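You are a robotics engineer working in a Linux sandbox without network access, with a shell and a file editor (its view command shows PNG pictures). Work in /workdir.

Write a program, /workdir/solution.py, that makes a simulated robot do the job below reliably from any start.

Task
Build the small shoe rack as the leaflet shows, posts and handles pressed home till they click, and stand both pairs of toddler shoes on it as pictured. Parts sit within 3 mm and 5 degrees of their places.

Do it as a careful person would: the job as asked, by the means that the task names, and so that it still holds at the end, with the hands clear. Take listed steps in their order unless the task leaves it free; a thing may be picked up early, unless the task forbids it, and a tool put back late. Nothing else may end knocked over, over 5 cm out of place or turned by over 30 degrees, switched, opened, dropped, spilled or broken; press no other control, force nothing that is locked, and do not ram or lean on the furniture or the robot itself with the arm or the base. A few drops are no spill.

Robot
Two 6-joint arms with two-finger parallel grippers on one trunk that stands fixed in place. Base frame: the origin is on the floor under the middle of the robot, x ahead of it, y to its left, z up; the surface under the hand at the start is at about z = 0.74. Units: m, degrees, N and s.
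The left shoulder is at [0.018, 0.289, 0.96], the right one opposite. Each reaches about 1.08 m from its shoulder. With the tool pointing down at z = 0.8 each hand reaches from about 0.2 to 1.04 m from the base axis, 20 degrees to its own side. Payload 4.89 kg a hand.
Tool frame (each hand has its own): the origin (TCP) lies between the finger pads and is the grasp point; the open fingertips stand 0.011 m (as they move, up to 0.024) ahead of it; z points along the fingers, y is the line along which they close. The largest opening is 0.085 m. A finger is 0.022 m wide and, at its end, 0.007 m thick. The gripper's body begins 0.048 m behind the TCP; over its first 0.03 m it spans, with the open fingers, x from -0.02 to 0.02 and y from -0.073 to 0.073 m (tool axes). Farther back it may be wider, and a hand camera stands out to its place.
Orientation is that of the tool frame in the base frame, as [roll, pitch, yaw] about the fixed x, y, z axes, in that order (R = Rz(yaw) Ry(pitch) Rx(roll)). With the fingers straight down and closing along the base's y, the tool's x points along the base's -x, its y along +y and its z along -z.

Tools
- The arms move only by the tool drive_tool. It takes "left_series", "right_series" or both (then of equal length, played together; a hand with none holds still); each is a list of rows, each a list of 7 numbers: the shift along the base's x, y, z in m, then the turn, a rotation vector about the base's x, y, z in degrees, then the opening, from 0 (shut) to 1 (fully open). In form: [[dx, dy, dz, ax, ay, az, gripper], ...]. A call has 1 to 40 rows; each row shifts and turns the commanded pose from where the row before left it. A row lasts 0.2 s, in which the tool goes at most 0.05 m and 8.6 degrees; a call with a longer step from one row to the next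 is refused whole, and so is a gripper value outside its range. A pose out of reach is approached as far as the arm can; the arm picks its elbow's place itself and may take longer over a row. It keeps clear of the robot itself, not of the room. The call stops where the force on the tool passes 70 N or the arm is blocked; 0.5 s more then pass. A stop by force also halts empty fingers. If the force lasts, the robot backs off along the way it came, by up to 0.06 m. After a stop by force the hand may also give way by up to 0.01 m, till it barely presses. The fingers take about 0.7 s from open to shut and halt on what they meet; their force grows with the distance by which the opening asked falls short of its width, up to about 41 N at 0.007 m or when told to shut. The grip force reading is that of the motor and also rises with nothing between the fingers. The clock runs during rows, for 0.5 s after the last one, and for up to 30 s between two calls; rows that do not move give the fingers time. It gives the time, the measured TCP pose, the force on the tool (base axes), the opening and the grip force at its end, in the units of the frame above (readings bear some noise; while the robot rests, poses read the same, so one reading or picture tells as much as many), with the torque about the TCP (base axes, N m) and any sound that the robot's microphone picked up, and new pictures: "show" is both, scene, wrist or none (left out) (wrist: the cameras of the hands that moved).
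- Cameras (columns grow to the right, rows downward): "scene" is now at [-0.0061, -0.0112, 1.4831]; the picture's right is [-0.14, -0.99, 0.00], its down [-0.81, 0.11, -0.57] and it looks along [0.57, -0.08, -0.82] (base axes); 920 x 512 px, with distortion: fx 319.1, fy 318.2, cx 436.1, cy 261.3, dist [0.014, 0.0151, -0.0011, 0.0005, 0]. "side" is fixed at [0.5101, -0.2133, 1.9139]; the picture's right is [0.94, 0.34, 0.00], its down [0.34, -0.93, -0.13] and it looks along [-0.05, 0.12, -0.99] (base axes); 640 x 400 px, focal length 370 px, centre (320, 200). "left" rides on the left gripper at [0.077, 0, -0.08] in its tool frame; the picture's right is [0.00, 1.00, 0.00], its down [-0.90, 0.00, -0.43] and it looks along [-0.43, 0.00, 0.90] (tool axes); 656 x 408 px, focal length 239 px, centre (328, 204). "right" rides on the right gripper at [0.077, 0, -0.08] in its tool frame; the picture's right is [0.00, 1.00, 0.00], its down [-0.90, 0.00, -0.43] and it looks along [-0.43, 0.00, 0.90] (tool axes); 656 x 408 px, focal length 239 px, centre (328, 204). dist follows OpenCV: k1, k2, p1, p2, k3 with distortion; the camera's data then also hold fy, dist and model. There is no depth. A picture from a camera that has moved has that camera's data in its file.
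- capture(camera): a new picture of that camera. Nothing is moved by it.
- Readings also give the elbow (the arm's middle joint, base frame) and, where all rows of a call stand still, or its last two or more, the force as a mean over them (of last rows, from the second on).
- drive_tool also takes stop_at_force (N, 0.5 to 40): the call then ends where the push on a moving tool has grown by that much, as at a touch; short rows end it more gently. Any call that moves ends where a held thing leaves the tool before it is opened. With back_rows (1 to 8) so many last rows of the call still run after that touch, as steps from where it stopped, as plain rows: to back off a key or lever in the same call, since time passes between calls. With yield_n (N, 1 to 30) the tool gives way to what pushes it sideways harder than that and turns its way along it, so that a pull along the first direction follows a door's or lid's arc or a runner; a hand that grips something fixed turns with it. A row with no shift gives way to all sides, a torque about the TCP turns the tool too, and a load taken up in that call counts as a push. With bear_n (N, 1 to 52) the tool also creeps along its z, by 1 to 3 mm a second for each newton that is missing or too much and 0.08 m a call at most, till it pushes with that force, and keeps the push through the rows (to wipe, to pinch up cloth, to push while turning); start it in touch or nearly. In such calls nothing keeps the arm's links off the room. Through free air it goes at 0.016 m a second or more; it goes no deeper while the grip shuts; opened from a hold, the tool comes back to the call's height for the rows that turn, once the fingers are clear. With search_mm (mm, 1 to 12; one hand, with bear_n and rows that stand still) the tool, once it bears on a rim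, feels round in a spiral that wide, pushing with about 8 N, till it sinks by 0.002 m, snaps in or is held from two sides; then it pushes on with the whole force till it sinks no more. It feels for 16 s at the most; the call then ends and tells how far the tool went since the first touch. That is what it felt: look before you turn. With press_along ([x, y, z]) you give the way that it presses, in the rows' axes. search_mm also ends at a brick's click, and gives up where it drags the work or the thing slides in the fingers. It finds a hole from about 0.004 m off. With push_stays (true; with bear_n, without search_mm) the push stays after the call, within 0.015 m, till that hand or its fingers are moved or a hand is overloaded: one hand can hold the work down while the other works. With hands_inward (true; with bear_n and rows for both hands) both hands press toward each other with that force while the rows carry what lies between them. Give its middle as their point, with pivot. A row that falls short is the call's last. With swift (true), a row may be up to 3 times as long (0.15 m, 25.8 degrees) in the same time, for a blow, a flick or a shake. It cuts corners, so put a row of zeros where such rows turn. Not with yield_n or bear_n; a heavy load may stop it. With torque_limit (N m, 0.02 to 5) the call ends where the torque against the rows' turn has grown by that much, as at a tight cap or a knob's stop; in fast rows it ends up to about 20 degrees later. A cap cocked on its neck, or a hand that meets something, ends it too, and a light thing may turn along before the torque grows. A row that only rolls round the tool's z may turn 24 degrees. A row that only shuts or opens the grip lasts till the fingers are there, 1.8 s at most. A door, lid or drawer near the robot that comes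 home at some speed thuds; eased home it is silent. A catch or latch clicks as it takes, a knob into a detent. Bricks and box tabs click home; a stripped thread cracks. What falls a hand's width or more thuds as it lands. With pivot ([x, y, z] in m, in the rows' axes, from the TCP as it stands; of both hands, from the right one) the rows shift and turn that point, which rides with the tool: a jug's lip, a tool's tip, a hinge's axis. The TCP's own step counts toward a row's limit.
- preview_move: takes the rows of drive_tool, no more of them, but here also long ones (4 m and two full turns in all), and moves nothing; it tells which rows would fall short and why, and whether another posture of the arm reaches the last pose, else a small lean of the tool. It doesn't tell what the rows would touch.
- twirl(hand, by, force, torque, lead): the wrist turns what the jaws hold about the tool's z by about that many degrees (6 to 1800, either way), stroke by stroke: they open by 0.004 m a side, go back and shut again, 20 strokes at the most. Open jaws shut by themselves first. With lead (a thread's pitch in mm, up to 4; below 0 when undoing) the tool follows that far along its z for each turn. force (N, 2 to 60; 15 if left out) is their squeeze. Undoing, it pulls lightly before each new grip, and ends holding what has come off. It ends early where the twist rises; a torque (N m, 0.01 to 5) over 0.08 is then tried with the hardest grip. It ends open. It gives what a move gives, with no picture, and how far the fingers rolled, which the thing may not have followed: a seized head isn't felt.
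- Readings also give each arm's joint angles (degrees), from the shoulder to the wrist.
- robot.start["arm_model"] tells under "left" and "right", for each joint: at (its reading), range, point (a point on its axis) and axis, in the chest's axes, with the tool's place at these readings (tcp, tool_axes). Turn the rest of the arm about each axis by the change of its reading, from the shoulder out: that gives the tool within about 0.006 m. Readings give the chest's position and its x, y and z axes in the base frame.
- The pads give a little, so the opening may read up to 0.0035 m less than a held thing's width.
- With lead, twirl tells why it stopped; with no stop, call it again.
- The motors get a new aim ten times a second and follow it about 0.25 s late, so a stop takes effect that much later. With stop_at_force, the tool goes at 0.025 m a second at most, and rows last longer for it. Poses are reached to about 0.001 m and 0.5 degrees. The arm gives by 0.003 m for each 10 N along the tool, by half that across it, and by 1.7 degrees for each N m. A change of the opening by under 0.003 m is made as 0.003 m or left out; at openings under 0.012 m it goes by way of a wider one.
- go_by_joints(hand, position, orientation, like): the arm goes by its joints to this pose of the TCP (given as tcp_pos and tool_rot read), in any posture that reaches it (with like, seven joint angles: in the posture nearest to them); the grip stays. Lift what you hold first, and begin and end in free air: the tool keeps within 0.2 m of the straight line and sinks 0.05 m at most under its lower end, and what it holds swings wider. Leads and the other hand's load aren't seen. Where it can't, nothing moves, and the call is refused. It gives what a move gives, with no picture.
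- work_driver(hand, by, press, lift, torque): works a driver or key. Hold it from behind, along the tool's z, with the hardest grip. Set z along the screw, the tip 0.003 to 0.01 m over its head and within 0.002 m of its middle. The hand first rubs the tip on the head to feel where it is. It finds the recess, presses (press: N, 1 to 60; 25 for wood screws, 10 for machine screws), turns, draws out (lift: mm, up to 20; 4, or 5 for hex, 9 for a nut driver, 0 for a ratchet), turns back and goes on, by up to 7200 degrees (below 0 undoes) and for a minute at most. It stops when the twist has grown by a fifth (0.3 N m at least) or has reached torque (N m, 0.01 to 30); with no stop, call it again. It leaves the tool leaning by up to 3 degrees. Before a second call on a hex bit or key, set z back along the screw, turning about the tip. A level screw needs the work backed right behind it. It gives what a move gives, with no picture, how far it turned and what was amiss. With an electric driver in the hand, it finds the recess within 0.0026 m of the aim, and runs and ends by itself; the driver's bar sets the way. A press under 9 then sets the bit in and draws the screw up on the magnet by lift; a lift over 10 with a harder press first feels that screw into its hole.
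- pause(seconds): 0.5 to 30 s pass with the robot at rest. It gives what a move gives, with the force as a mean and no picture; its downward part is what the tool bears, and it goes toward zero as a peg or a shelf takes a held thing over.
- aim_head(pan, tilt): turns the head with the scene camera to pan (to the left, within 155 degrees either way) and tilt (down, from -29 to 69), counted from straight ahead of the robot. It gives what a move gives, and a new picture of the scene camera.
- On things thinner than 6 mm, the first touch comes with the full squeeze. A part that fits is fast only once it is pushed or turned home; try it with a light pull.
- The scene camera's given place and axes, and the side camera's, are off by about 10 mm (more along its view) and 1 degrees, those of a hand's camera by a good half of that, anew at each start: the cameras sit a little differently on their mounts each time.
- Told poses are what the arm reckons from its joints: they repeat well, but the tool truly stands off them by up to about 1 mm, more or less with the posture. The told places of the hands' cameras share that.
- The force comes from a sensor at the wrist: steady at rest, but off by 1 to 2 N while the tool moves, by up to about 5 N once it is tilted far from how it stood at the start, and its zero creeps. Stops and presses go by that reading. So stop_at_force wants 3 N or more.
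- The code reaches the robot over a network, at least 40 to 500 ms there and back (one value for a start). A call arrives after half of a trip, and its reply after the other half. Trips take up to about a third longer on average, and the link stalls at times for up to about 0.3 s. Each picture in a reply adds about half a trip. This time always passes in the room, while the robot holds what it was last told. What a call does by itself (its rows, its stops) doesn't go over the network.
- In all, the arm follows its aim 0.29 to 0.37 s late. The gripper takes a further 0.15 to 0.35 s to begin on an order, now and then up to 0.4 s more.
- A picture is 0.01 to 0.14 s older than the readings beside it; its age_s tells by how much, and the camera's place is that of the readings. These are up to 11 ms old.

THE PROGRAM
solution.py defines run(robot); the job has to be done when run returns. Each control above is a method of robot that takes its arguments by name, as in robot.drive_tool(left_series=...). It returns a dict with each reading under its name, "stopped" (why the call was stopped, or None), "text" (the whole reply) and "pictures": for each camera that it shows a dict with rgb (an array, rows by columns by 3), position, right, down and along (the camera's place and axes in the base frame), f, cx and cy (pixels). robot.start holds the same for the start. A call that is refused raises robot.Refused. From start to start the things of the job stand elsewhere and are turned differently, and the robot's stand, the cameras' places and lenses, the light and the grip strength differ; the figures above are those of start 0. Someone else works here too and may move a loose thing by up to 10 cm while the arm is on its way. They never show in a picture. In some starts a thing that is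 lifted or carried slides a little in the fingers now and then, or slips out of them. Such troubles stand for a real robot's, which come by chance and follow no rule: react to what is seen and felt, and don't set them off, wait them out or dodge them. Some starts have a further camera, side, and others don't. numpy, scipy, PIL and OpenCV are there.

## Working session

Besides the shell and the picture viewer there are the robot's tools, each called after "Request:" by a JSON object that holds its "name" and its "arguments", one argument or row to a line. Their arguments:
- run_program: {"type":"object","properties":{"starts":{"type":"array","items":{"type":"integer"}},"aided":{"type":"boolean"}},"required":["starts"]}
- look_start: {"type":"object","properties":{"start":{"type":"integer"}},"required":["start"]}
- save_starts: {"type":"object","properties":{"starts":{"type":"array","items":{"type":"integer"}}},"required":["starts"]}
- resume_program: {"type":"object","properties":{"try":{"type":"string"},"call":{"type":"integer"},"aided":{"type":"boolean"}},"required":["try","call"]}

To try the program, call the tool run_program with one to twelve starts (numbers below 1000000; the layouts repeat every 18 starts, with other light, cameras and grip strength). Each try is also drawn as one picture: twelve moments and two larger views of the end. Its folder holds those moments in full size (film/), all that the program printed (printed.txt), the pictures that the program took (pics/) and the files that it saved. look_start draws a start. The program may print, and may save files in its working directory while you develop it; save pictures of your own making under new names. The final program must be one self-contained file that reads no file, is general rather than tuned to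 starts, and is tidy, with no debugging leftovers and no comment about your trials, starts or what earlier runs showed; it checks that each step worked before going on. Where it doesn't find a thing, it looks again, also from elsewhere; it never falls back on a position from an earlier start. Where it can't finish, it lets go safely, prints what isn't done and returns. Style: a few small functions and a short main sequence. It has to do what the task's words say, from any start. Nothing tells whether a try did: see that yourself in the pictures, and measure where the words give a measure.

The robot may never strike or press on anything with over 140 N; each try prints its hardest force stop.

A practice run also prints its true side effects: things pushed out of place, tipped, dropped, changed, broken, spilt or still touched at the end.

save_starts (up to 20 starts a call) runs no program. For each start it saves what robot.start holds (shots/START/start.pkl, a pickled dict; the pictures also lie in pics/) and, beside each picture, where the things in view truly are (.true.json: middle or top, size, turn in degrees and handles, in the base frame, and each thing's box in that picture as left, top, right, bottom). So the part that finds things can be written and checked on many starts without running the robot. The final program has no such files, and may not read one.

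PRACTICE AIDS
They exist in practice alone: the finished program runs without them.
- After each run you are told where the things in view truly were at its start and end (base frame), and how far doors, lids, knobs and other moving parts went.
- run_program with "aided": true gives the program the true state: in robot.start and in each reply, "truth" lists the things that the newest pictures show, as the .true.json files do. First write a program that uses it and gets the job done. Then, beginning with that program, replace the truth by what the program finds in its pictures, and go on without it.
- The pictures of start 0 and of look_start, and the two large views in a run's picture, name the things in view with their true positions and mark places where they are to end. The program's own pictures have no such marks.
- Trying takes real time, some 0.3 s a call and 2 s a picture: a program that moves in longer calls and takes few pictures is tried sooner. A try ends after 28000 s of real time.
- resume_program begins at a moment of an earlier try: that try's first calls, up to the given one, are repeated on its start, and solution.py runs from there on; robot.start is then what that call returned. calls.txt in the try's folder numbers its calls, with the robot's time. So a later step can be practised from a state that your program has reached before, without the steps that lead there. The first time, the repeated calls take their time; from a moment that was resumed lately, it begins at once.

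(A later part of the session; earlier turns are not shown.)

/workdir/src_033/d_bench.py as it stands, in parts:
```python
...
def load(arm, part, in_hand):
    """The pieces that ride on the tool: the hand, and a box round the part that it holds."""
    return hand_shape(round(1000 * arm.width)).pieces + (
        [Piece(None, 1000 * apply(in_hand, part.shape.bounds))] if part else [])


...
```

Request:
{"name": "run_program", "arguments": {
  "starts": [65,67,68,69,70,71,137,189,147,133,134,144]
}}

```text
start 65: the program ran to its end; ended at 700 s after 280 calls; force stops 0; side effects: none; picture: runs/033_start65/film.png
truly, at the start (base frame, m): bottom tier middle [0.688, -0.015, 0.767], turned -90.0 degrees; end rail middle [0.503, 0.1, 0.773], turned -90.0 degrees; end rail middle [0.503, 0.168, 0.773], turned -90.0 degrees; shelf rod middle [0.598, -0.266, 0.763], turned 0.0 degrees; shelf rod middle [0.598, -0.308, 0.763], turned 0.0 degrees; shelf rod middle [0.598, -0.35, 0.763], turned 0.0 degrees; shelf rod middle [0.598, -0.392, 0.763], turned 0.0 degrees; shelf rod middle [0.598, -0.434, 0.763], turned 0.0 degrees; left pink toddler shoe middle [0.688, 0.26, 0.783], turned 4.0 degrees; right pink toddler shoe middle [0.488, 0.407, 0.783], turned 160.0 degrees; left teal toddler shoe middle [0.741, 0.35, 0.783], turned -7.0 degrees; right teal toddler shoe middle [0.513, 0.26, 0.783], turned 7.0 degrees; rack post middle [0.462, 0.021, 0.812], turned -90.0 degrees; rack post middle [0.534, 0.021, 0.812], turned -90.0 degrees; rack post middle [0.462, -0.051, 0.812], turned -90.0 degrees; rack post middle [0.534, -0.051, 0.812], turned -90.0 degrees
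truly, at the end (base frame, m): bottom tier middle [0.688, -0.015, 0.767], turned -90.0 degrees; end rail middle [0.689, -0.18, 0.89], turned -90.0 degrees; end rail middle [0.689, 0.15, 0.89], turned 90.0 degrees; shelf rod middle [0.749, -0.014, 0.898], turned -90.0 degrees; shelf rod middle [0.719, -0.014, 0.898], turned -90.0 degrees; shelf rod middle [0.689, -0.014, 0.898], turned -90.0 degrees; shelf rod middle [0.659, -0.014, 0.898], turned -90.0 degrees; shelf rod middle [0.629, -0.015, 0.898], turned 90.0 degrees; left pink toddler shoe middle [0.691, 0.093, 0.937], turned -1.0 degrees; right pink toddler shoe middle [0.692, 0.027, 0.937], turned 0.0 degrees; left teal toddler shoe middle [0.691, -0.056, 0.937], turned -1.0 degrees; right teal toddler shoe middle [0.692, -0.122, 0.937], turned 0.0 degrees; rack post middle [0.628, 0.15, 0.824], turned -90.0 degrees; rack post middle [0.748, 0.15, 0.824], turned -88.0 degrees; rack post middle [0.629, -0.18, 0.824], turned -89.0 degrees; rack post middle [0.749, -0.18, 0.824], turned -93.0 degrees

start 67: the program ran to its end; ended at 688 s after 264 calls; force stops 0; side effects: none; picture: runs/033_start67/film.png
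truly, at the start (base frame, m): bottom tier middle [0.543, -0.087, 0.767], turned -89.0 degrees; end rail middle [0.366, -0.006, 0.773], turned 94.0 degrees; end rail middle [0.357, 0.094, 0.773], turned -89.0 degrees; shelf rod middle [0.456, -0.339, 0.763], turned 1.0 degrees; shelf rod middle [0.456, -0.381, 0.763], turned 1.0 degrees; shelf rod middle [0.457, -0.423, 0.763], turned 1.0 degrees; shelf rod middle [0.457, -0.465, 0.763], turned 1.0 degrees; shelf rod middle [0.458, -0.507, 0.763], turned 1.0 degrees; left pink toddler shoe middle [0.424, 0.389, 0.778], turned -180.0 degrees; right pink toddler shoe middle [0.365, 0.287, 0.783], turned -5.0 degrees; left teal toddler shoe middle [0.516, 0.237, 0.783], turned 117.0 degrees; right teal toddler shoe middle [0.348, 0.18, 0.783], turned 161.0 degrees; rack post middle [0.317, -0.053, 0.812], turned -89.0 degrees; rack post middle [0.389, -0.052, 0.812], turned -89.0 degrees; rack post middle [0.318, -0.125, 0.812], turned -89.0 degrees; rack post middle [0.39, -0.124, 0.812], turned -89.0 degrees
truly, at the end (base frame, m): bottom tier middle [0.544, -0.087, 0.767], turned -90.0 degrees; end rail middle [0.546, -0.252, 0.89], turned -90.0 degrees; end rail middle [0.544, 0.078, 0.89], turned 90.0 degrees; shelf rod middle [0.605, -0.085, 0.899], turned -90.0 degrees; shelf rod middle [0.575, -0.087, 0.898], turned -90.0 degrees; shelf rod middle [0.545, -0.086, 0.898], turned -90.0 degrees; shelf rod middle [0.515, -0.087, 0.898], turned -90.0 degrees; shelf rod middle [0.485, -0.088, 0.898], turned -90.0 degrees; left pink toddler shoe middle [0.545, 0.02, 0.937], turned 0.0 degrees; right pink toddler shoe middle [0.547, -0.046, 0.937], turned 1.0 degrees; left teal toddler shoe middle [0.547, -0.127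, 0.937], turned -1.0 degrees; right teal toddler shoe middle [0.547, -0.195, 0.937], turned 1.0 degrees; rack post middle [0.483, 0.078, 0.824], turned -88.0 degrees; rack post middle [0.603, 0.079, 0.824], turned -91.0 degrees; rack post middle [0.485, -0.252, 0.824], turned -91.0 degrees; rack post middle [0.605, -0.251, 0.824], turned -89.0 degrees

start 68: the program ran to its end; ended at 1286 s after 392 calls; force stops 0; side effects: none; picture: runs/033_start68/film.png
truly, at the start (base frame, m): bottom tier middle [0.635, 0.003, 0.767], turned -90.0 degrees; end rail middle [0.449, 0.117, 0.773], turned -90.0 degrees; end rail middle [0.448, 0.185, 0.773], turned -90.0 degrees; shelf rod middle [0.546, -0.248, 0.763], turned 0.0 degrees; shelf rod middle [0.547, -0.29, 0.763], turned 0.0 degrees; shelf rod middle [0.547, -0.332, 0.763], turned 0.0 degrees; shelf rod middle [0.547, -0.374, 0.763], turned 0.0 degrees; shelf rod middle [0.548, -0.416, 0.763], turned 0.0 degrees; left pink toddler shoe middle [0.633, 0.278, 0.783], turned 4.0 degrees; right pink toddler shoe middle [0.464, 0.462, 0.782], turned 74.0 degrees; left teal toddler shoe middle [0.6, 0.412, 0.783], turned 86.0 degrees; right teal toddler shoe middle [0.424, 0.294, 0.783], turned 134.0 degrees; rack post middle [0.408, 0.038, 0.812], turned -90.0 degrees; rack post middle [0.48, 0.038, 0.812], turned -90.0 degrees; rack post middle [0.409, -0.034, 0.812], turned -90.0 degrees; rack post middle [0.481, -0.034, 0.812], turned -90.0 degrees
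truly, at the end (base frame, m): bottom tier middle [0.5, -0.013, 0.778], turned -87.0 degrees; end rail middle [0.435, 0.178, 0.773], turned -73.0 degrees; end rail middle [0.442, 0.229, 0.763], turned -80.0 degrees; shelf rod middle [0.546, -0.246, 0.763], turned 0.0 degrees; shelf rod middle [0.546, -0.288, 0.763], turned 0.0 degrees; shelf rod middle [0.546, -0.33, 0.763], turned 0.0 degrees; shelf rod middle [0.547, -0.372, 0.763], turned 0.0 degrees; shelf rod middle [0.547, -0.414, 0.763], turned 0.0 degrees; left pink toddler shoe middle [0.632, 0.28, 0.783], turned 4.0 degrees; right pink toddler shoe middle [0.455, 0.485, 0.778], turned 89.0 degrees; left teal toddler shoe middle [0.6, 0.414, 0.783], turned 86.0 degrees; right teal toddler shoe middle [0.424, 0.3, 0.783], turned 138.0 degrees; rack post middle [0.62, 0.022, 0.758], turned 180.0 degrees; rack post middle [0.622, 0.211, 0.758], turned -89.0 degrees; rack post middle [0.408, -0.032, 0.812], turned -89.0 degrees; rack post middle [0.439, 0.015, 0.758], turned -163.0 degrees
post: it slipped out; looking again
post: the post has swung round in the fingers; looking again
post: the post is not where it was let go; looking again
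post: the post won't go in; looking again
post: the post is no longer where it was; looking again
post: the post won't go in; looking again
post: the post won't go in; looking again
post: the post is no longer where it was; looking again
post: the post is no longer where it was; looking again
post: the post won't go in; looking again
post: the post has moved; looking again
Stopped: the post could not be put in its place. Not done: post, post, post, post, end rail, end rail, rod, rod, rod, rod, rod, handle, handle, left pink shoe, right pink shoe, left teal shoe, right teal shoe

start 69: the program ran to its end; ended at 726 s after 303 calls; force stops 0; side effects: none; picture: runs/033_start69/film.png
truly, at the start (base frame, m): bottom tier middle [0.739, 0.05, 0.767], turned -89.0 degrees; end rail middle [0.553, 0.163, 0.773], turned -89.0 degrees; end rail middle [0.552, 0.231, 0.773], turned -89.0 degrees; shelf rod middle [0.652, -0.202, 0.763], turned 1.0 degrees; shelf rod middle [0.653, -0.244, 0.763], turned 1.0 degrees; shelf rod middle [0.653, -0.286, 0.763], turned 1.0 degrees; shelf rod middle [0.654, -0.328, 0.763], turned 1.0 degrees; shelf rod middle [0.654, -0.37, 0.763], turned 1.0 degrees; left pink toddler shoe middle [0.736, 0.325, 0.783], turned 5.0 degrees; right pink toddler shoe middle [0.493, 0.48, 0.783], turned 35.0 degrees; left teal toddler shoe middle [0.771, 0.516, 0.78], turned 88.0 degrees; right teal toddler shoe middle [0.56, 0.324, 0.783], turned 8.0 degrees; rack post middle [0.513, 0.084, 0.812], turned -89.0 degrees; rack post middle [0.585, 0.085, 0.812], turned -89.0 degrees; rack post middle [0.513, 0.012, 0.812], turned -89.0 degrees; rack post middle [0.585, 0.013, 0.812], turned -89.0 degrees
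truly, at the end (base frame, m): bottom tier middle [0.74, 0.051, 0.767], turned -89.0 degrees; end rail middle [0.742, -0.114, 0.89], turned -89.0 degrees; end rail middle [0.738, 0.216, 0.89], turned 91.0 degrees; shelf rod middle [0.8, 0.051, 0.898], turned -90.0 degrees; shelf rod middle [0.77, 0.051, 0.898], turned -89.0 degrees; shelf rod middle [0.741, 0.05, 0.898], turned -89.0 degrees; shelf rod middle [0.711, 0.05, 0.898], turned -89.0 degrees; shelf rod middle [0.68, 0.049, 0.899], turned -89.0 degrees; left pink toddler shoe middle [0.742, 0.159, 0.937], turned 0.0 degrees; right pink toddler shoe middle [0.742, 0.092, 0.937], turned 1.0 degrees; left teal toddler shoe middle [0.742, 0.009, 0.937], turned 0.0 degrees; right teal toddler shoe middle [0.743, -0.057, 0.937], turned 2.0 degrees; rack post middle [0.678, 0.215, 0.824], turned -92.0 degrees; rack post middle [0.798, 0.216, 0.824], turned -89.0 degrees; rack post middle [0.681, -0.115, 0.824], turned -87.0 degrees; rack post middle [0.801, -0.114, 0.824], turned -88.0 degrees
handle: the handle is no longer where it was; looking again

start 70: the program ran to its end; ended at 663 s after 264 calls; force stops 0; side effects: none; picture: runs/033_start70/film.png
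truly, at the start (base frame, m): bottom tier middle [0.685, 0.037, 0.767], turned -89.0 degrees; end rail middle [0.484, 0.162, 0.773], turned 90.0 degrees; end rail middle [0.498, 0.217, 0.773], turned -89.0 degrees; shelf rod middle [0.599, -0.216, 0.763], turned 1.0 degrees; shelf rod middle [0.599, -0.258, 0.763], turned 1.0 degrees; shelf rod middle [0.6, -0.3, 0.763], turned 1.0 degrees; shelf rod middle [0.6, -0.342, 0.763], turned 1.0 degrees; shelf rod middle [0.601, -0.384, 0.763], turned 1.0 degrees; left pink toddler shoe middle [0.682, 0.311, 0.783], turned 5.0 degrees; right pink toddler shoe middle [0.479, 0.461, 0.783], turned -110.0 degrees; left teal toddler shoe middle [0.665, 0.461, 0.783], turned -24.0 degrees; right teal toddler shoe middle [0.507, 0.31, 0.783], turned 8.0 degrees; rack post middle [0.459, 0.07, 0.812], turned -89.0 degrees; rack post middle [0.531, 0.071, 0.812], turned -89.0 degrees; rack post middle [0.46, -0.002, 0.812], turned -89.0 degrees; rack post middle [0.532, -0.001, 0.812], turned -89.0 degrees
truly, at the end (base frame, m): bottom tier middle [0.686, 0.037, 0.767], turned -89.0 degrees; end rail middle [0.688, -0.128, 0.89], turned -89.0 degrees; end rail middle [0.684, 0.202, 0.89], turned 91.0 degrees; shelf rod middle [0.746, 0.037, 0.898], turned -89.0 degrees; shelf rod middle [0.716, 0.037, 0.898], turned -89.0 degrees; shelf rod middle [0.686, 0.037, 0.898], turned -89.0 degrees; shelf rod middle [0.656, 0.036, 0.898], turned -89.0 degrees; shelf rod middle [0.626, 0.035, 0.899], turned -89.0 degrees; left pink toddler shoe middle [0.688, 0.144, 0.937], turned 0.0 degrees; right pink toddler shoe middle [0.688, 0.078, 0.937], turned 1.0 degrees; left teal toddler shoe middle [0.689, -0.004, 0.937], turned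 0.0 degrees; right teal toddler shoe middle [0.691, -0.07, 0.937], turned 1.0 degrees; rack post middle [0.623, 0.201, 0.824], turned -86.0 degrees; rack post middle [0.743, 0.202, 0.824], turned -91.0 degrees; rack post middle [0.628, -0.129, 0.824], turned -89.0 degrees; rack post middle [0.748, -0.128, 0.824], turned -88.0 degrees

start 71: the program ran to its end; ended at 839 s after 339 calls; force stops 0; side effects: none; picture: runs/033_start71/film.png
truly, at the start (base frame, m): bottom tier middle [0.587, 0.098, 0.767], turned -91.0 degrees; end rail middle [0.323, 0.124, 0.773], turned -179.0 degrees; end rail middle [0.405, 0.285, 0.773], turned -91.0 degrees; shelf rod middle [0.493, -0.151, 0.763], turned -1.0 degrees; shelf rod middle [0.492, -0.193, 0.763], turned -1.0 degrees; shelf rod middle [0.491, -0.235, 0.763], turned -1.0 degrees; shelf rod middle [0.49, -0.277, 0.763], turned -1.0 degrees; shelf rod middle [0.49, -0.319, 0.763], turned -1.0 degrees; left pink toddler shoe middle [0.61, 0.379, 0.783], turned -5.0 degrees; right pink toddler shoe middle [0.422, 0.568, 0.78], turned 90.0 degrees; left teal toddler shoe middle [0.621, 0.489, 0.783], turned 143.0 degrees; right teal toddler shoe middle [0.417, 0.377, 0.783], turned 6.0 degrees; rack post middle [0.362, 0.138, 0.812], turned -91.0 degrees; rack post middle [0.434, 0.137, 0.812], turned -91.0 degrees; rack post middle [0.36, 0.066, 0.812], turned -91.0 degrees; rack post middle [0.432, 0.065, 0.812], turned -91.0 degrees
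truly, at the end (base frame, m): bottom tier middle [0.587, 0.098, 0.767], turned -91.0 degrees; end rail middle [0.585, -0.067, 0.89], turned -91.0 degrees; end rail middle [0.591, 0.263, 0.89], turned 89.0 degrees; shelf rod middle [0.648, 0.098, 0.898], turned 89.0 degrees; shelf rod middle [0.618, 0.098, 0.898], turned 89.0 degrees; shelf rod middle [0.587, 0.099, 0.898], turned 89.0 degrees; shelf rod middle [0.558, 0.098, 0.898], turned 89.0 degrees; shelf rod middle [0.528, 0.099, 0.899], turned 89.0 degrees; left pink toddler shoe middle [0.591, 0.206, 0.937], turned -1.0 degrees; right pink toddler shoe middle [0.59, 0.14, 0.937], turned -1.0 degrees; left teal toddler shoe middle [0.589, 0.057, 0.937], turned -2.0 degrees; right teal toddler shoe middle [0.588, -0.01, 0.937], turned -1.0 degrees; rack post middle [0.53, 0.264, 0.824], turned -91.0 degrees; rack post middle [0.65, 0.262, 0.824], turned -91.0 degrees; rack post middle [0.524, -0.066, 0.824], turned -93.0 degrees; rack post middle [0.644, -0.068, 0.824], turned -93.0 degrees
rod: it slipped out; looking again
rod: it slipped out; looking again
handle: the handle has moved; looking again

start 137: the program ran to its end; ended at 708 s after 266 calls; force stops 0; side effects: none; picture: runs/033_start137/film.png
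truly, at the start (base frame, m): bottom tier middle [0.688, -0.015, 0.767], turned -90.0 degrees; end rail middle [0.503, 0.1, 0.773], turned -90.0 degrees; end rail middle [0.503, 0.168, 0.773], turned -90.0 degrees; shelf rod middle [0.598, -0.266, 0.763], turned 0.0 degrees; shelf rod middle [0.598, -0.308, 0.763], turned 0.0 degrees; shelf rod middle [0.598, -0.35, 0.763], turned 0.0 degrees; shelf rod middle [0.598, -0.392, 0.763], turned 0.0 degrees; shelf rod middle [0.598, -0.434, 0.763], turned 0.0 degrees; left pink toddler shoe middle [0.688, 0.26, 0.783], turned 4.0 degrees; right pink toddler shoe middle [0.488, 0.407, 0.783], turned 160.0 degrees; left teal toddler shoe middle [0.741, 0.35, 0.783], turned -7.0 degrees; right teal toddler shoe middle [0.513, 0.26, 0.783], turned 7.0 degrees; rack post middle [0.462, 0.021, 0.812], turned -90.0 degrees; rack post middle [0.534, 0.021, 0.812], turned -90.0 degrees; rack post middle [0.462, -0.051, 0.812], turned -90.0 degrees; rack post middle [0.534, -0.051, 0.812], turned -90.0 degrees
truly, at the end (base frame, m): bottom tier middle [0.688, -0.015, 0.767], turned -90.0 degrees; end rail middle [0.689, -0.18, 0.89], turned -90.0 degrees; end rail middle [0.689, 0.15, 0.89], turned 90.0 degrees; shelf rod middle [0.749, -0.015, 0.898], turned 90.0 degrees; shelf rod middle [0.719, -0.015, 0.898], turned 90.0 degrees; shelf rod middle [0.689, -0.016, 0.898], turned 90.0 degrees; shelf rod middle [0.658, -0.015, 0.898], turned 90.0 degrees; shelf rod middle [0.628, -0.015, 0.898], turned -90.0 degrees; left pink toddler shoe middle [0.691, 0.093, 0.937], turned 0.0 degrees; right pink toddler shoe middle [0.691, 0.027, 0.937], turned 1.0 degrees; left teal toddler shoe middle [0.691, -0.056, 0.937], turned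 0.0 degrees; right teal toddler shoe middle [0.691, -0.123, 0.937], turned 1.0 degrees; rack post middle [0.628, 0.15, 0.824], turned -88.0 degrees; rack post middle [0.748, 0.15, 0.824], turned -90.0 degrees; rack post middle [0.628, -0.18, 0.824], turned -93.0 degrees; rack post middle [0.748, -0.18, 0.824], turned -91.0 degrees

start 189: the program ran to its end; ended at 950 s after 358 calls; force stops 0; side effects: none; picture: runs/033_start189/film.png
truly, at the start (base frame, m): bottom tier middle [0.693, -0.026, 0.767], turned -90.0 degrees; end rail middle [0.508, 0.09, 0.773], turned -90.0 degrees; end rail middle [0.509, 0.158, 0.773], turned -90.0 degrees; shelf rod middle [0.601, -0.277, 0.763], turned 0.0 degrees; shelf rod middle [0.601, -0.319, 0.763], turned 0.0 degrees; shelf rod middle [0.601, -0.361, 0.763], turned 0.0 degrees; shelf rod middle [0.6, -0.403, 0.763], turned 0.0 degrees; shelf rod middle [0.6, -0.445, 0.763], turned 0.0 degrees; left pink toddler shoe middle [0.689, 0.452, 0.778], turned -22.0 degrees; right pink toddler shoe middle [0.496, 0.379, 0.783], turned 149.0 degrees; left teal toddler shoe middle [0.68, 0.31, 0.783], turned -179.0 degrees; right teal toddler shoe middle [0.523, 0.233, 0.783], turned -12.0 degrees; rack post middle [0.467, 0.011, 0.812], turned -90.0 degrees; rack post middle [0.539, 0.011, 0.812], turned -90.0 degrees; rack post middle [0.466, -0.061, 0.812], turned -90.0 degrees; rack post middle [0.538, -0.061, 0.812], turned -90.0 degrees
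truly, at the end (base frame, m): bottom tier middle [0.694, -0.026, 0.767], turned -90.0 degrees; end rail middle [0.694, -0.191, 0.89], turned -90.0 degrees; end rail middle [0.696, 0.139, 0.89], turned 90.0 degrees; shelf rod middle [0.755, -0.027, 0.898], turned 90.0 degrees; shelf rod middle [0.725, -0.027, 0.898], turned 90.0 degrees; shelf rod middle [0.695, -0.027, 0.898], turned 90.0 degrees; shelf rod middle [0.665, -0.025, 0.898], turned 90.0 degrees; shelf rod middle [0.635, -0.025, 0.898], turned 90.0 degrees; left pink toddler shoe middle [0.697, 0.081, 0.937], turned 0.0 degrees; right pink toddler shoe middle [0.697, 0.016, 0.937], turned 1.0 degrees; left teal toddler shoe middle [0.697, -0.068, 0.937], turned 0.0 degrees; right teal toddler shoe middle [0.696, -0.134, 0.937], turned 1.0 degrees; rack post middle [0.635, 0.139, 0.824], turned -88.0 degrees; rack post middle [0.755, 0.138, 0.824], turned -90.0 degrees; rack post middle [0.634, -0.191, 0.824], turned -101.0 degrees; rack post middle [0.754, -0.192, 0.824], turned -93.0 degrees
rod: it slipped out; looking again
right pink shoe: it slipped out; looking again

start 147: the program ran to its end; ended at 731 s after 275 calls; force stops 0; side effects: none; picture: runs/033_start147/film.png
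truly, at the start (base frame, m): bottom tier middle [0.638, -0.065, 0.767], turned -90.0 degrees; end rail middle [0.453, 0.05, 0.773], turned -90.0 degrees; end rail middle [0.437, 0.118, 0.773], turned -113.0 degrees; shelf rod middle [0.548, -0.316, 0.763], turned 0.0 degrees; shelf rod middle [0.548, -0.358, 0.763], turned 0.0 degrees; shelf rod middle [0.548, -0.4, 0.763], turned 0.0 degrees; shelf rod middle [0.548, -0.442, 0.763], turned 0.0 degrees; shelf rod middle [0.548, -0.484, 0.763], turned 0.0 degrees; left pink toddler shoe middle [0.638, 0.21, 0.783], turned 4.0 degrees; right pink toddler shoe middle [0.416, 0.329, 0.783], turned 155.0 degrees; left teal toddler shoe middle [0.602, 0.413, 0.778], turned -20.0 degrees; right teal toddler shoe middle [0.416, 0.212, 0.783], turned -174.0 degrees; rack post middle [0.412, -0.029, 0.812], turned -90.0 degrees; rack post middle [0.484, -0.029, 0.812], turned -90.0 degrees; rack post middle [0.412, -0.101, 0.812], turned -90.0 degrees; rack post middle [0.484, -0.101, 0.812], turned -90.0 degrees
truly, at the end (base frame, m): bottom tier middle [0.638, -0.065, 0.767], turned -90.0 degrees; end rail middle [0.639, -0.23, 0.89], turned -90.0 degrees; end rail middle [0.639, 0.101, 0.89], turned 90.0 degrees; shelf rod middle [0.699, -0.066, 0.898], turned -90.0 degrees; shelf rod middle [0.669, -0.065, 0.898], turned -90.0 degrees; shelf rod middle [0.639, -0.066, 0.898], turned -90.0 degrees; shelf rod middle [0.609, -0.065, 0.898], turned -90.0 degrees; shelf rod middle [0.579, -0.064, 0.898], turned 90.0 degrees; left pink toddler shoe middle [0.641, 0.043, 0.937], turned 0.0 degrees; right pink toddler shoe middle [0.641, -0.023, 0.937], turned 0.0 degrees; left teal toddler shoe middle [0.642, -0.104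, 0.937], turned 1.0 degrees; right teal toddler shoe middle [0.64, -0.172, 0.937], turned 0.0 degrees; rack post middle [0.578, 0.1, 0.824], turned -85.0 degrees; rack post middle [0.698, 0.1, 0.824], turned -87.0 degrees; rack post middle [0.578, -0.23, 0.824], turned -88.0 degrees; rack post middle [0.698, -0.23, 0.824], turned -88.0 degrees

start 133: the program ran to its end; ended at 947 s after 353 calls; force stops 0; side effects: none; picture: runs/033_start133/film.png
truly, at the start (base frame, m): bottom tier middle [0.543, -0.052, 0.767], turned -89.0 degrees; end rail middle [0.357, 0.06, 0.773], turned -89.0 degrees; end rail middle [0.356, 0.128, 0.773], turned -89.0 degrees; shelf rod middle [0.456, -0.305, 0.763], turned 1.0 degrees; shelf rod middle [0.457, -0.347, 0.763], turned 1.0 degrees; shelf rod middle [0.458, -0.389, 0.763], turned 1.0 degrees; shelf rod middle [0.458, -0.431, 0.763], turned 1.0 degrees; shelf rod middle [0.459, -0.473, 0.763], turned 1.0 degrees; left pink toddler shoe middle [0.539, 0.222, 0.783], turned 5.0 degrees; right pink toddler shoe middle [0.358, 0.356, 0.783], turned -134.0 degrees; left teal toddler shoe middle [0.589, 0.363, 0.783], turned 7.0 degrees; right teal toddler shoe middle [0.364, 0.221, 0.783], turned 8.0 degrees; rack post middle [0.317, -0.019, 0.812], turned -89.0 degrees; rack post middle [0.389, -0.018, 0.812], turned -89.0 degrees; rack post middle [0.318, -0.091, 0.812], turned -89.0 degrees; rack post middle [0.39, -0.09, 0.812], turned -89.0 degrees
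truly, at the end (base frame, m): bottom tier middle [0.553, -0.047, 0.767], turned -86.0 degrees; end rail middle [0.565, -0.211, 0.89], turned -86.0 degrees; end rail middle [0.542, 0.118, 0.89], turned 94.0 degrees; shelf rod middle [0.613, -0.042, 0.898], turned -86.0 degrees; shelf rod middle [0.584, -0.045, 0.898], turned -86.0 degrees; shelf rod middle [0.554, -0.046, 0.898], turned -86.0 degrees; shelf rod middle [0.523, -0.048, 0.898], turned -86.0 degrees; shelf rod middle [0.494, -0.051, 0.898], turned -86.0 degrees; left pink toddler shoe middle [0.548, 0.061, 0.937], turned 3.0 degrees; right pink toddler shoe middle [0.552, -0.007, 0.937], turned 5.0 degrees; left teal toddler shoe middle [0.559, -0.088, 0.937], turned 2.0 degrees; right teal toddler shoe middle [0.563, -0.153, 0.937], turned 6.0 degrees; rack post middle [0.482, 0.114, 0.824], turned -86.0 degrees; rack post middle [0.601, 0.122, 0.824], turned -88.0 degrees; rack post middle [0.504, -0.216, 0.824], turned -83.0 degrees; rack post middle [0.624, -0.207, 0.824], turned -87.0 degrees
end rail: the end rail is not where it was let go; looking again
handle: the handle has moved; looking again

start 134: the program ran to its end; ended at 1075 s after 387 calls; force stops 0; side effects: none; picture: runs/033_start134/film.png
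truly, at the start (base frame, m): bottom tier middle [0.688, 0.035, 0.767], turned -90.0 degrees; end rail middle [0.503, 0.15, 0.773], turned -90.0 degrees; end rail middle [0.472, 0.209, 0.773], turned 107.0 degrees; shelf rod middle [0.598, -0.216, 0.763], turned 0.0 degrees; shelf rod middle [0.598, -0.258, 0.763], turned 0.0 degrees; shelf rod middle [0.598, -0.3, 0.763], turned 0.0 degrees; shelf rod middle [0.598, -0.342, 0.763], turned 0.0 degrees; shelf rod middle [0.598, -0.384, 0.763], turned 0.0 degrees; left pink toddler shoe middle [0.688, 0.31, 0.783], turned 4.0 degrees; right pink toddler shoe middle [0.472, 0.445, 0.783], turned 114.0 degrees; left teal toddler shoe middle [0.693, 0.448, 0.783], turned 179.0 degrees; right teal toddler shoe middle [0.513, 0.311, 0.783], turned 7.0 degrees; rack post middle [0.462, 0.071, 0.812], turned -90.0 degrees; rack post middle [0.534, 0.071, 0.812], turned -90.0 degrees; rack post middle [0.462, -0.001, 0.812], turned -90.0 degrees; rack post middle [0.534, -0.001, 0.812], turned -90.0 degrees
truly, at the end (base frame, m): bottom tier middle [0.688, 0.035, 0.767], turned -90.0 degrees; end rail middle [0.689, -0.13, 0.89], turned -90.0 degrees; end rail middle [0.689, 0.2, 0.89], turned 90.0 degrees; shelf rod middle [0.749, 0.035, 0.898], turned 90.0 degrees; shelf rod middle [0.719, 0.034, 0.898], turned 90.0 degrees; shelf rod middle [0.689, 0.036, 0.898], turned -90.0 degrees; shelf rod middle [0.659, 0.034, 0.898], turned -90.0 degrees; shelf rod middle [0.629, 0.036, 0.898], turned -90.0 degrees; left pink toddler shoe middle [0.691, 0.143, 0.937], turned -1.0 degrees; right pink toddler shoe middle [0.692, 0.076, 0.937], turned 0.0 degrees; left teal toddler shoe middle [0.691, -0.006, 0.937], turned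 0.0 degrees; right teal toddler shoe middle [0.691, -0.072, 0.937], turned 0.0 degrees; rack post middle [0.628, 0.2, 0.824], turned 79.0 degrees; rack post middle [0.748, 0.2, 0.824], turned -91.0 degrees; rack post middle [0.628, -0.13, 0.824], turned -90.0 degrees; rack post middle [0.748, -0.13, 0.824], turned -95.0 degrees
post: it slipped out; looking again
post: it slipped out; looking again
post: it slipped out; looking again

start 144: the program ran to its end; ended at 847 s after 344 calls; force stops 0; side effects: none; picture: runs/033_start144/film.png
truly, at the start (base frame, m): bottom tier middle [0.638, -0.065, 0.767], turned -90.0 degrees; end rail middle [0.46, 0.021, 0.773], turned 100.0 degrees; end rail middle [0.453, 0.118, 0.773], turned -90.0 degrees; shelf rod middle [0.548, -0.316, 0.763], turned 0.0 degrees; shelf rod middle [0.548, -0.358, 0.763], turned 0.0 degrees; shelf rod middle [0.548, -0.4, 0.763], turned 0.0 degrees; shelf rod middle [0.548, -0.442, 0.763], turned 0.0 degrees; shelf rod middle [0.548, -0.484, 0.763], turned 0.0 degrees; left pink toddler shoe middle [0.638, 0.21, 0.783], turned 4.0 degrees; right pink toddler shoe middle [0.434, 0.355, 0.783], turned 170.0 degrees; left teal toddler shoe middle [0.657, 0.396, 0.781], turned 30.0 degrees; right teal toddler shoe middle [0.404, 0.202, 0.783], turned 21.0 degrees; rack post middle [0.412, -0.029, 0.812], turned -90.0 degrees; rack post middle [0.484, -0.029, 0.812], turned -90.0 degrees; rack post middle [0.412, -0.101, 0.812], turned -90.0 degrees; rack post middle [0.484, -0.101, 0.812], turned -90.0 degrees
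truly, at the end (base frame, m): bottom tier middle [0.639, -0.065, 0.767], turned -90.0 degrees; end rail middle [0.639, -0.229, 0.89], turned -90.0 degrees; end rail middle [0.639, 0.101, 0.89], turned 90.0 degrees; shelf rod middle [0.699, -0.064, 0.898], turned 90.0 degrees; shelf rod middle [0.669, -0.065, 0.898], turned -90.0 degrees; shelf rod middle [0.639, -0.064, 0.898], turned -90.0 degrees; shelf rod middle [0.609, -0.065, 0.898], turned 90.0 degrees; shelf rod middle [0.579, -0.065, 0.899], turned 90.0 degrees; left pink toddler shoe middle [0.641, 0.043, 0.937], turned -1.0 degrees; right pink toddler shoe middle [0.641, -0.023, 0.937], turned 1.0 degrees; left teal toddler shoe middle [0.64, -0.105, 0.937], turned 0.0 degrees; right teal toddler shoe middle [0.641, -0.172, 0.937], turned 1.0 degrees; rack post middle [0.578, 0.1, 0.824], turned -88.0 degrees; rack post middle [0.698, 0.1, 0.824], turned -81.0 degrees; rack post middle [0.579, -0.23, 0.824], turned -88.0 degrees; rack post middle [0.699, -0.23, 0.824], turned -92.0 degrees
rod: it slipped out; looking again
handle: the rack is no longer where it was; looking again
```

```bash
cd /workdir; ls runs/033_start68/film runs/033_start68/pics | tr '\n' ' ' | cut -c1-3000; echo; sed -n '33,125p' runs/033_start68/calls.txt | awk '{printf "%s:%s%s ",$1,$2,($4=="capture"?"C":"")}'
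```

```text
runs/033_start68/film: 00_0s.png 01_25s.png 02_54s.png 03_112s.png 04_169s.png 05_223s.png 06_347s.png 07_443s.png 08_615s.png 09_839s.png 10_1088s.png 11_1286s.png  runs/033_start68/pics: 000_left.json 000_left.png 000_right.json 000_right.png 000_scene.json 000_scene.png 000_side.json 000_side.png 004_left.json 004_left.png 006_left.json 006_left.png 009_left.json 009_left.png 011_left.json 011_left.png 014_left.json 014_left.png 019_right.json 019_right.png 021_right.json 021_right.png 024_right.json 024_right.png 027_right.json 027_right.png 029_right.json 029_right.png 032_right.json 032_right.png 035_right.json 035_right.png 039_left.json 039_left.png 041_left.json 041_left.png 044_left.json 044_left.png 047_left.json 047_left.png 049_left.json 049_left.png 059_left.json 059_left.png 062_left.json 062_left.png 064_left.json 064_left.png 068_right.json 068_right.png 070_right.json 070_right.png 072_right.json 072_right.png 075_right.json 075_right.png 077_right.json 077_right.png 082_right.json 082_right.png 094_right.json 094_right.png 096_right.json 096_right.png 098_right.json 098_right.png 102_left.json 102_left.png 104_left.json 104_left.png 106_left.json 106_left.png 109_left.json 109_left.png 111_left.json 111_left.png 121_left.json 121_left.png 125_left.json 125_left.png 127_left.json 127_left.png 130_left.json 130_left.png 133_right.json 133_right.png 135_right.json 135_right.png 137_right.json 137_right.png 140_right.json 140_right.png 142_right.json 142_right.png 146_right.json 146_right.png 155_right.json 155_right.png 163_right.json 163_right.png 180_right.json 180_right.png 182_right.json 182_right.png 184_right.json 184_right.png 187_left.json 187_left.png 189_left.json 189_left.png 191_left.json 191_left.png 194_left.json 194_left.png 198_left.json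 198_left.png 200_left.json 200_left.png 202_left.json 202_left.png 205_right.json 205_right.png 207_right.json 207_right.png 209_right.json 209_right.png 212_right.json 212_right.png 214_right.json 214_right.png 218_right.json 218_right.png 226_right.json 226_right.png 233_right.json 233_right.png 250_right.json 250_right.png 252_right.json 252_right.png 254_right.json 254_right.png 257_left.json 257_left.png 259_left.json 259_left.png 261_left.json 261_left.png 265_right.json 265_right.png 267_right.json 267_right.png 271_right.json 271_right.png 279_right.json 279_right.png 286_right.json 286_right.png 302_right.json 302_right.png 304_right.json 304_right.png 306_right.json 306_right.png 309_left.json 309_left.png 311_left.json 311_left.png 313_left.json 313_left.png 316_left.json 316_left.png 320_left.json 320_left.png 322_left.json 322_left.png 324_left.json 324_left.png 327_right.json 327_right.png 329_right.json 329_right.png 331_right.json 331_right.png 334_right.json 334_right.png 338_right.json 338_right.png 340_right.json 340_right.png 342_right.json 342_right.png 345_left.json 345_left.png 347_left.json 347_left.png 349_left.json 349_left.png 352_left.json 352_left.png 3

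33:72.6C 34:105.9 35:106.0C 36:108.1 37:108.3C 38:112.2 39:113.6 40:115.0 41:117.1 42:118.5 43:120.2 44:122.9 45:123.0C 46:125.5 47:125.7C 48:128.6 49:128.7C 50:131.8 51:136.4 52:136.6C 53:139.1 54:139.3C 55:141.8 56:142.0C 57:169.4 58:169.5C 59:172.3 60:172.5C 61:176.4 62:177.8 63:185.8 64:185.9C 65:192.9 66:198.1 67:200.3 68:203.4 69:204.8 70:206.6 71:207.9 72:209.7 73:215.0 74:215.2C 75:217.7 76:217.8C 77:220.3 78:220.5C 79:223.4 80:226.9 81:227.1C 82:229.6 83:229.8C 84:232.2 85:232.4C 86:266.2 87:266.4C 88:268.6 89:268.7C 90:272.7 91:274.1 92:275.6 93:279.6 94:282.6 95:283.9 96:285.7 97:287.6 98:287.8C 99:289.0 100:290.7 101:293.5 102:293.7C 103:296.2 104:296.4C 105:298.9 106:299.1C 107:302.1 108:306.7 109:306.9C 110:309.4 111:309.6C 112:312.1 113:312.2C 114:346.9 115:347.1C 116:349.9 117:350.0C 118:354.0 119:355.6 120:363.7 121:363.9C 122:366.4 123:368.4 124:370.3 125:387.6 
```

View /workdir/runs/033_start68/film.png

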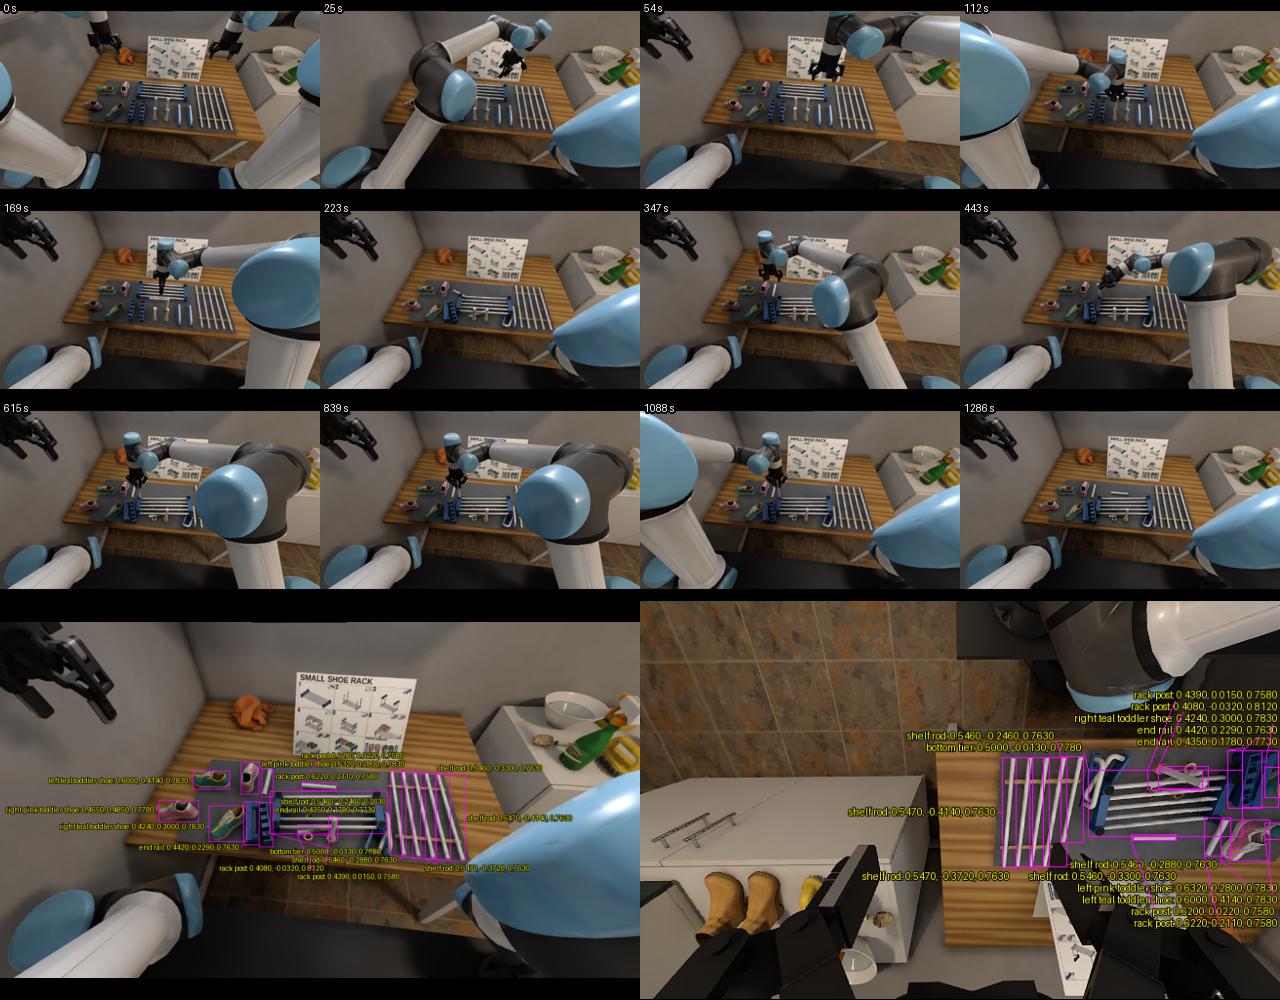

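```bash
cd /workdir; python - <<'E'
import cv2,numpy as np,json
d='runs/033_start68/pics/'
ims=[]
for n in ('059_left','075_right','077_right','082_right','094_right','102_left'):
    im=cv2.imread(d+n+'.png')[::-1,::-1].copy(); j=json.load(open(d+n+'.json')); print(n,{k:(np.round(v,3).tolist() if not isinstance(v,str) else v) for k,v in j.items() if k in('position','along','right','time_s')})
    im=cv2.resize(im,None,fx=1.2,fy=1.2); cv2.putText(im,n,(10,30),0,1,(0,255,255),2); ims.append(im)
cv2.imwrite('v/a.png',np.vstack([np.hstack(ims[i:i+2]) for i in (0,2,4)]))
E
```

```text
059_left {'position': [0.427, 0.044, 1.133], 'right': [-0.005, 1.0, -0.004], 'along': [0.43, -0.001, -0.903]}
075_right {'position': [0.568, -0.066, 0.958], 'right': [-1.0, -0.006, 0.002], 'along': [-0.005, 0.431, -0.902]}
077_right {'position': [0.567, 0.08, 0.93], 'right': [-1.0, -0.009, 0.001], 'along': [-0.0, -0.076, -0.997]}
082_right {'position': [0.57, 0.165, 0.898], 'right': [-0.028, 0.999, -0.019], 'along': [0.996, 0.027, -0.082]}
094_right {'position': [0.369, -0.157, 1.132], 'right': [-0.0, 1.0, -0.001], 'along': [0.426, -0.001, -0.904]}
102_left {'position': [0.368, 0.163, 1.134], 'right': [-0.002, 1.0, 0.003], 'along': [0.43, 0.004, -0.903]}
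```

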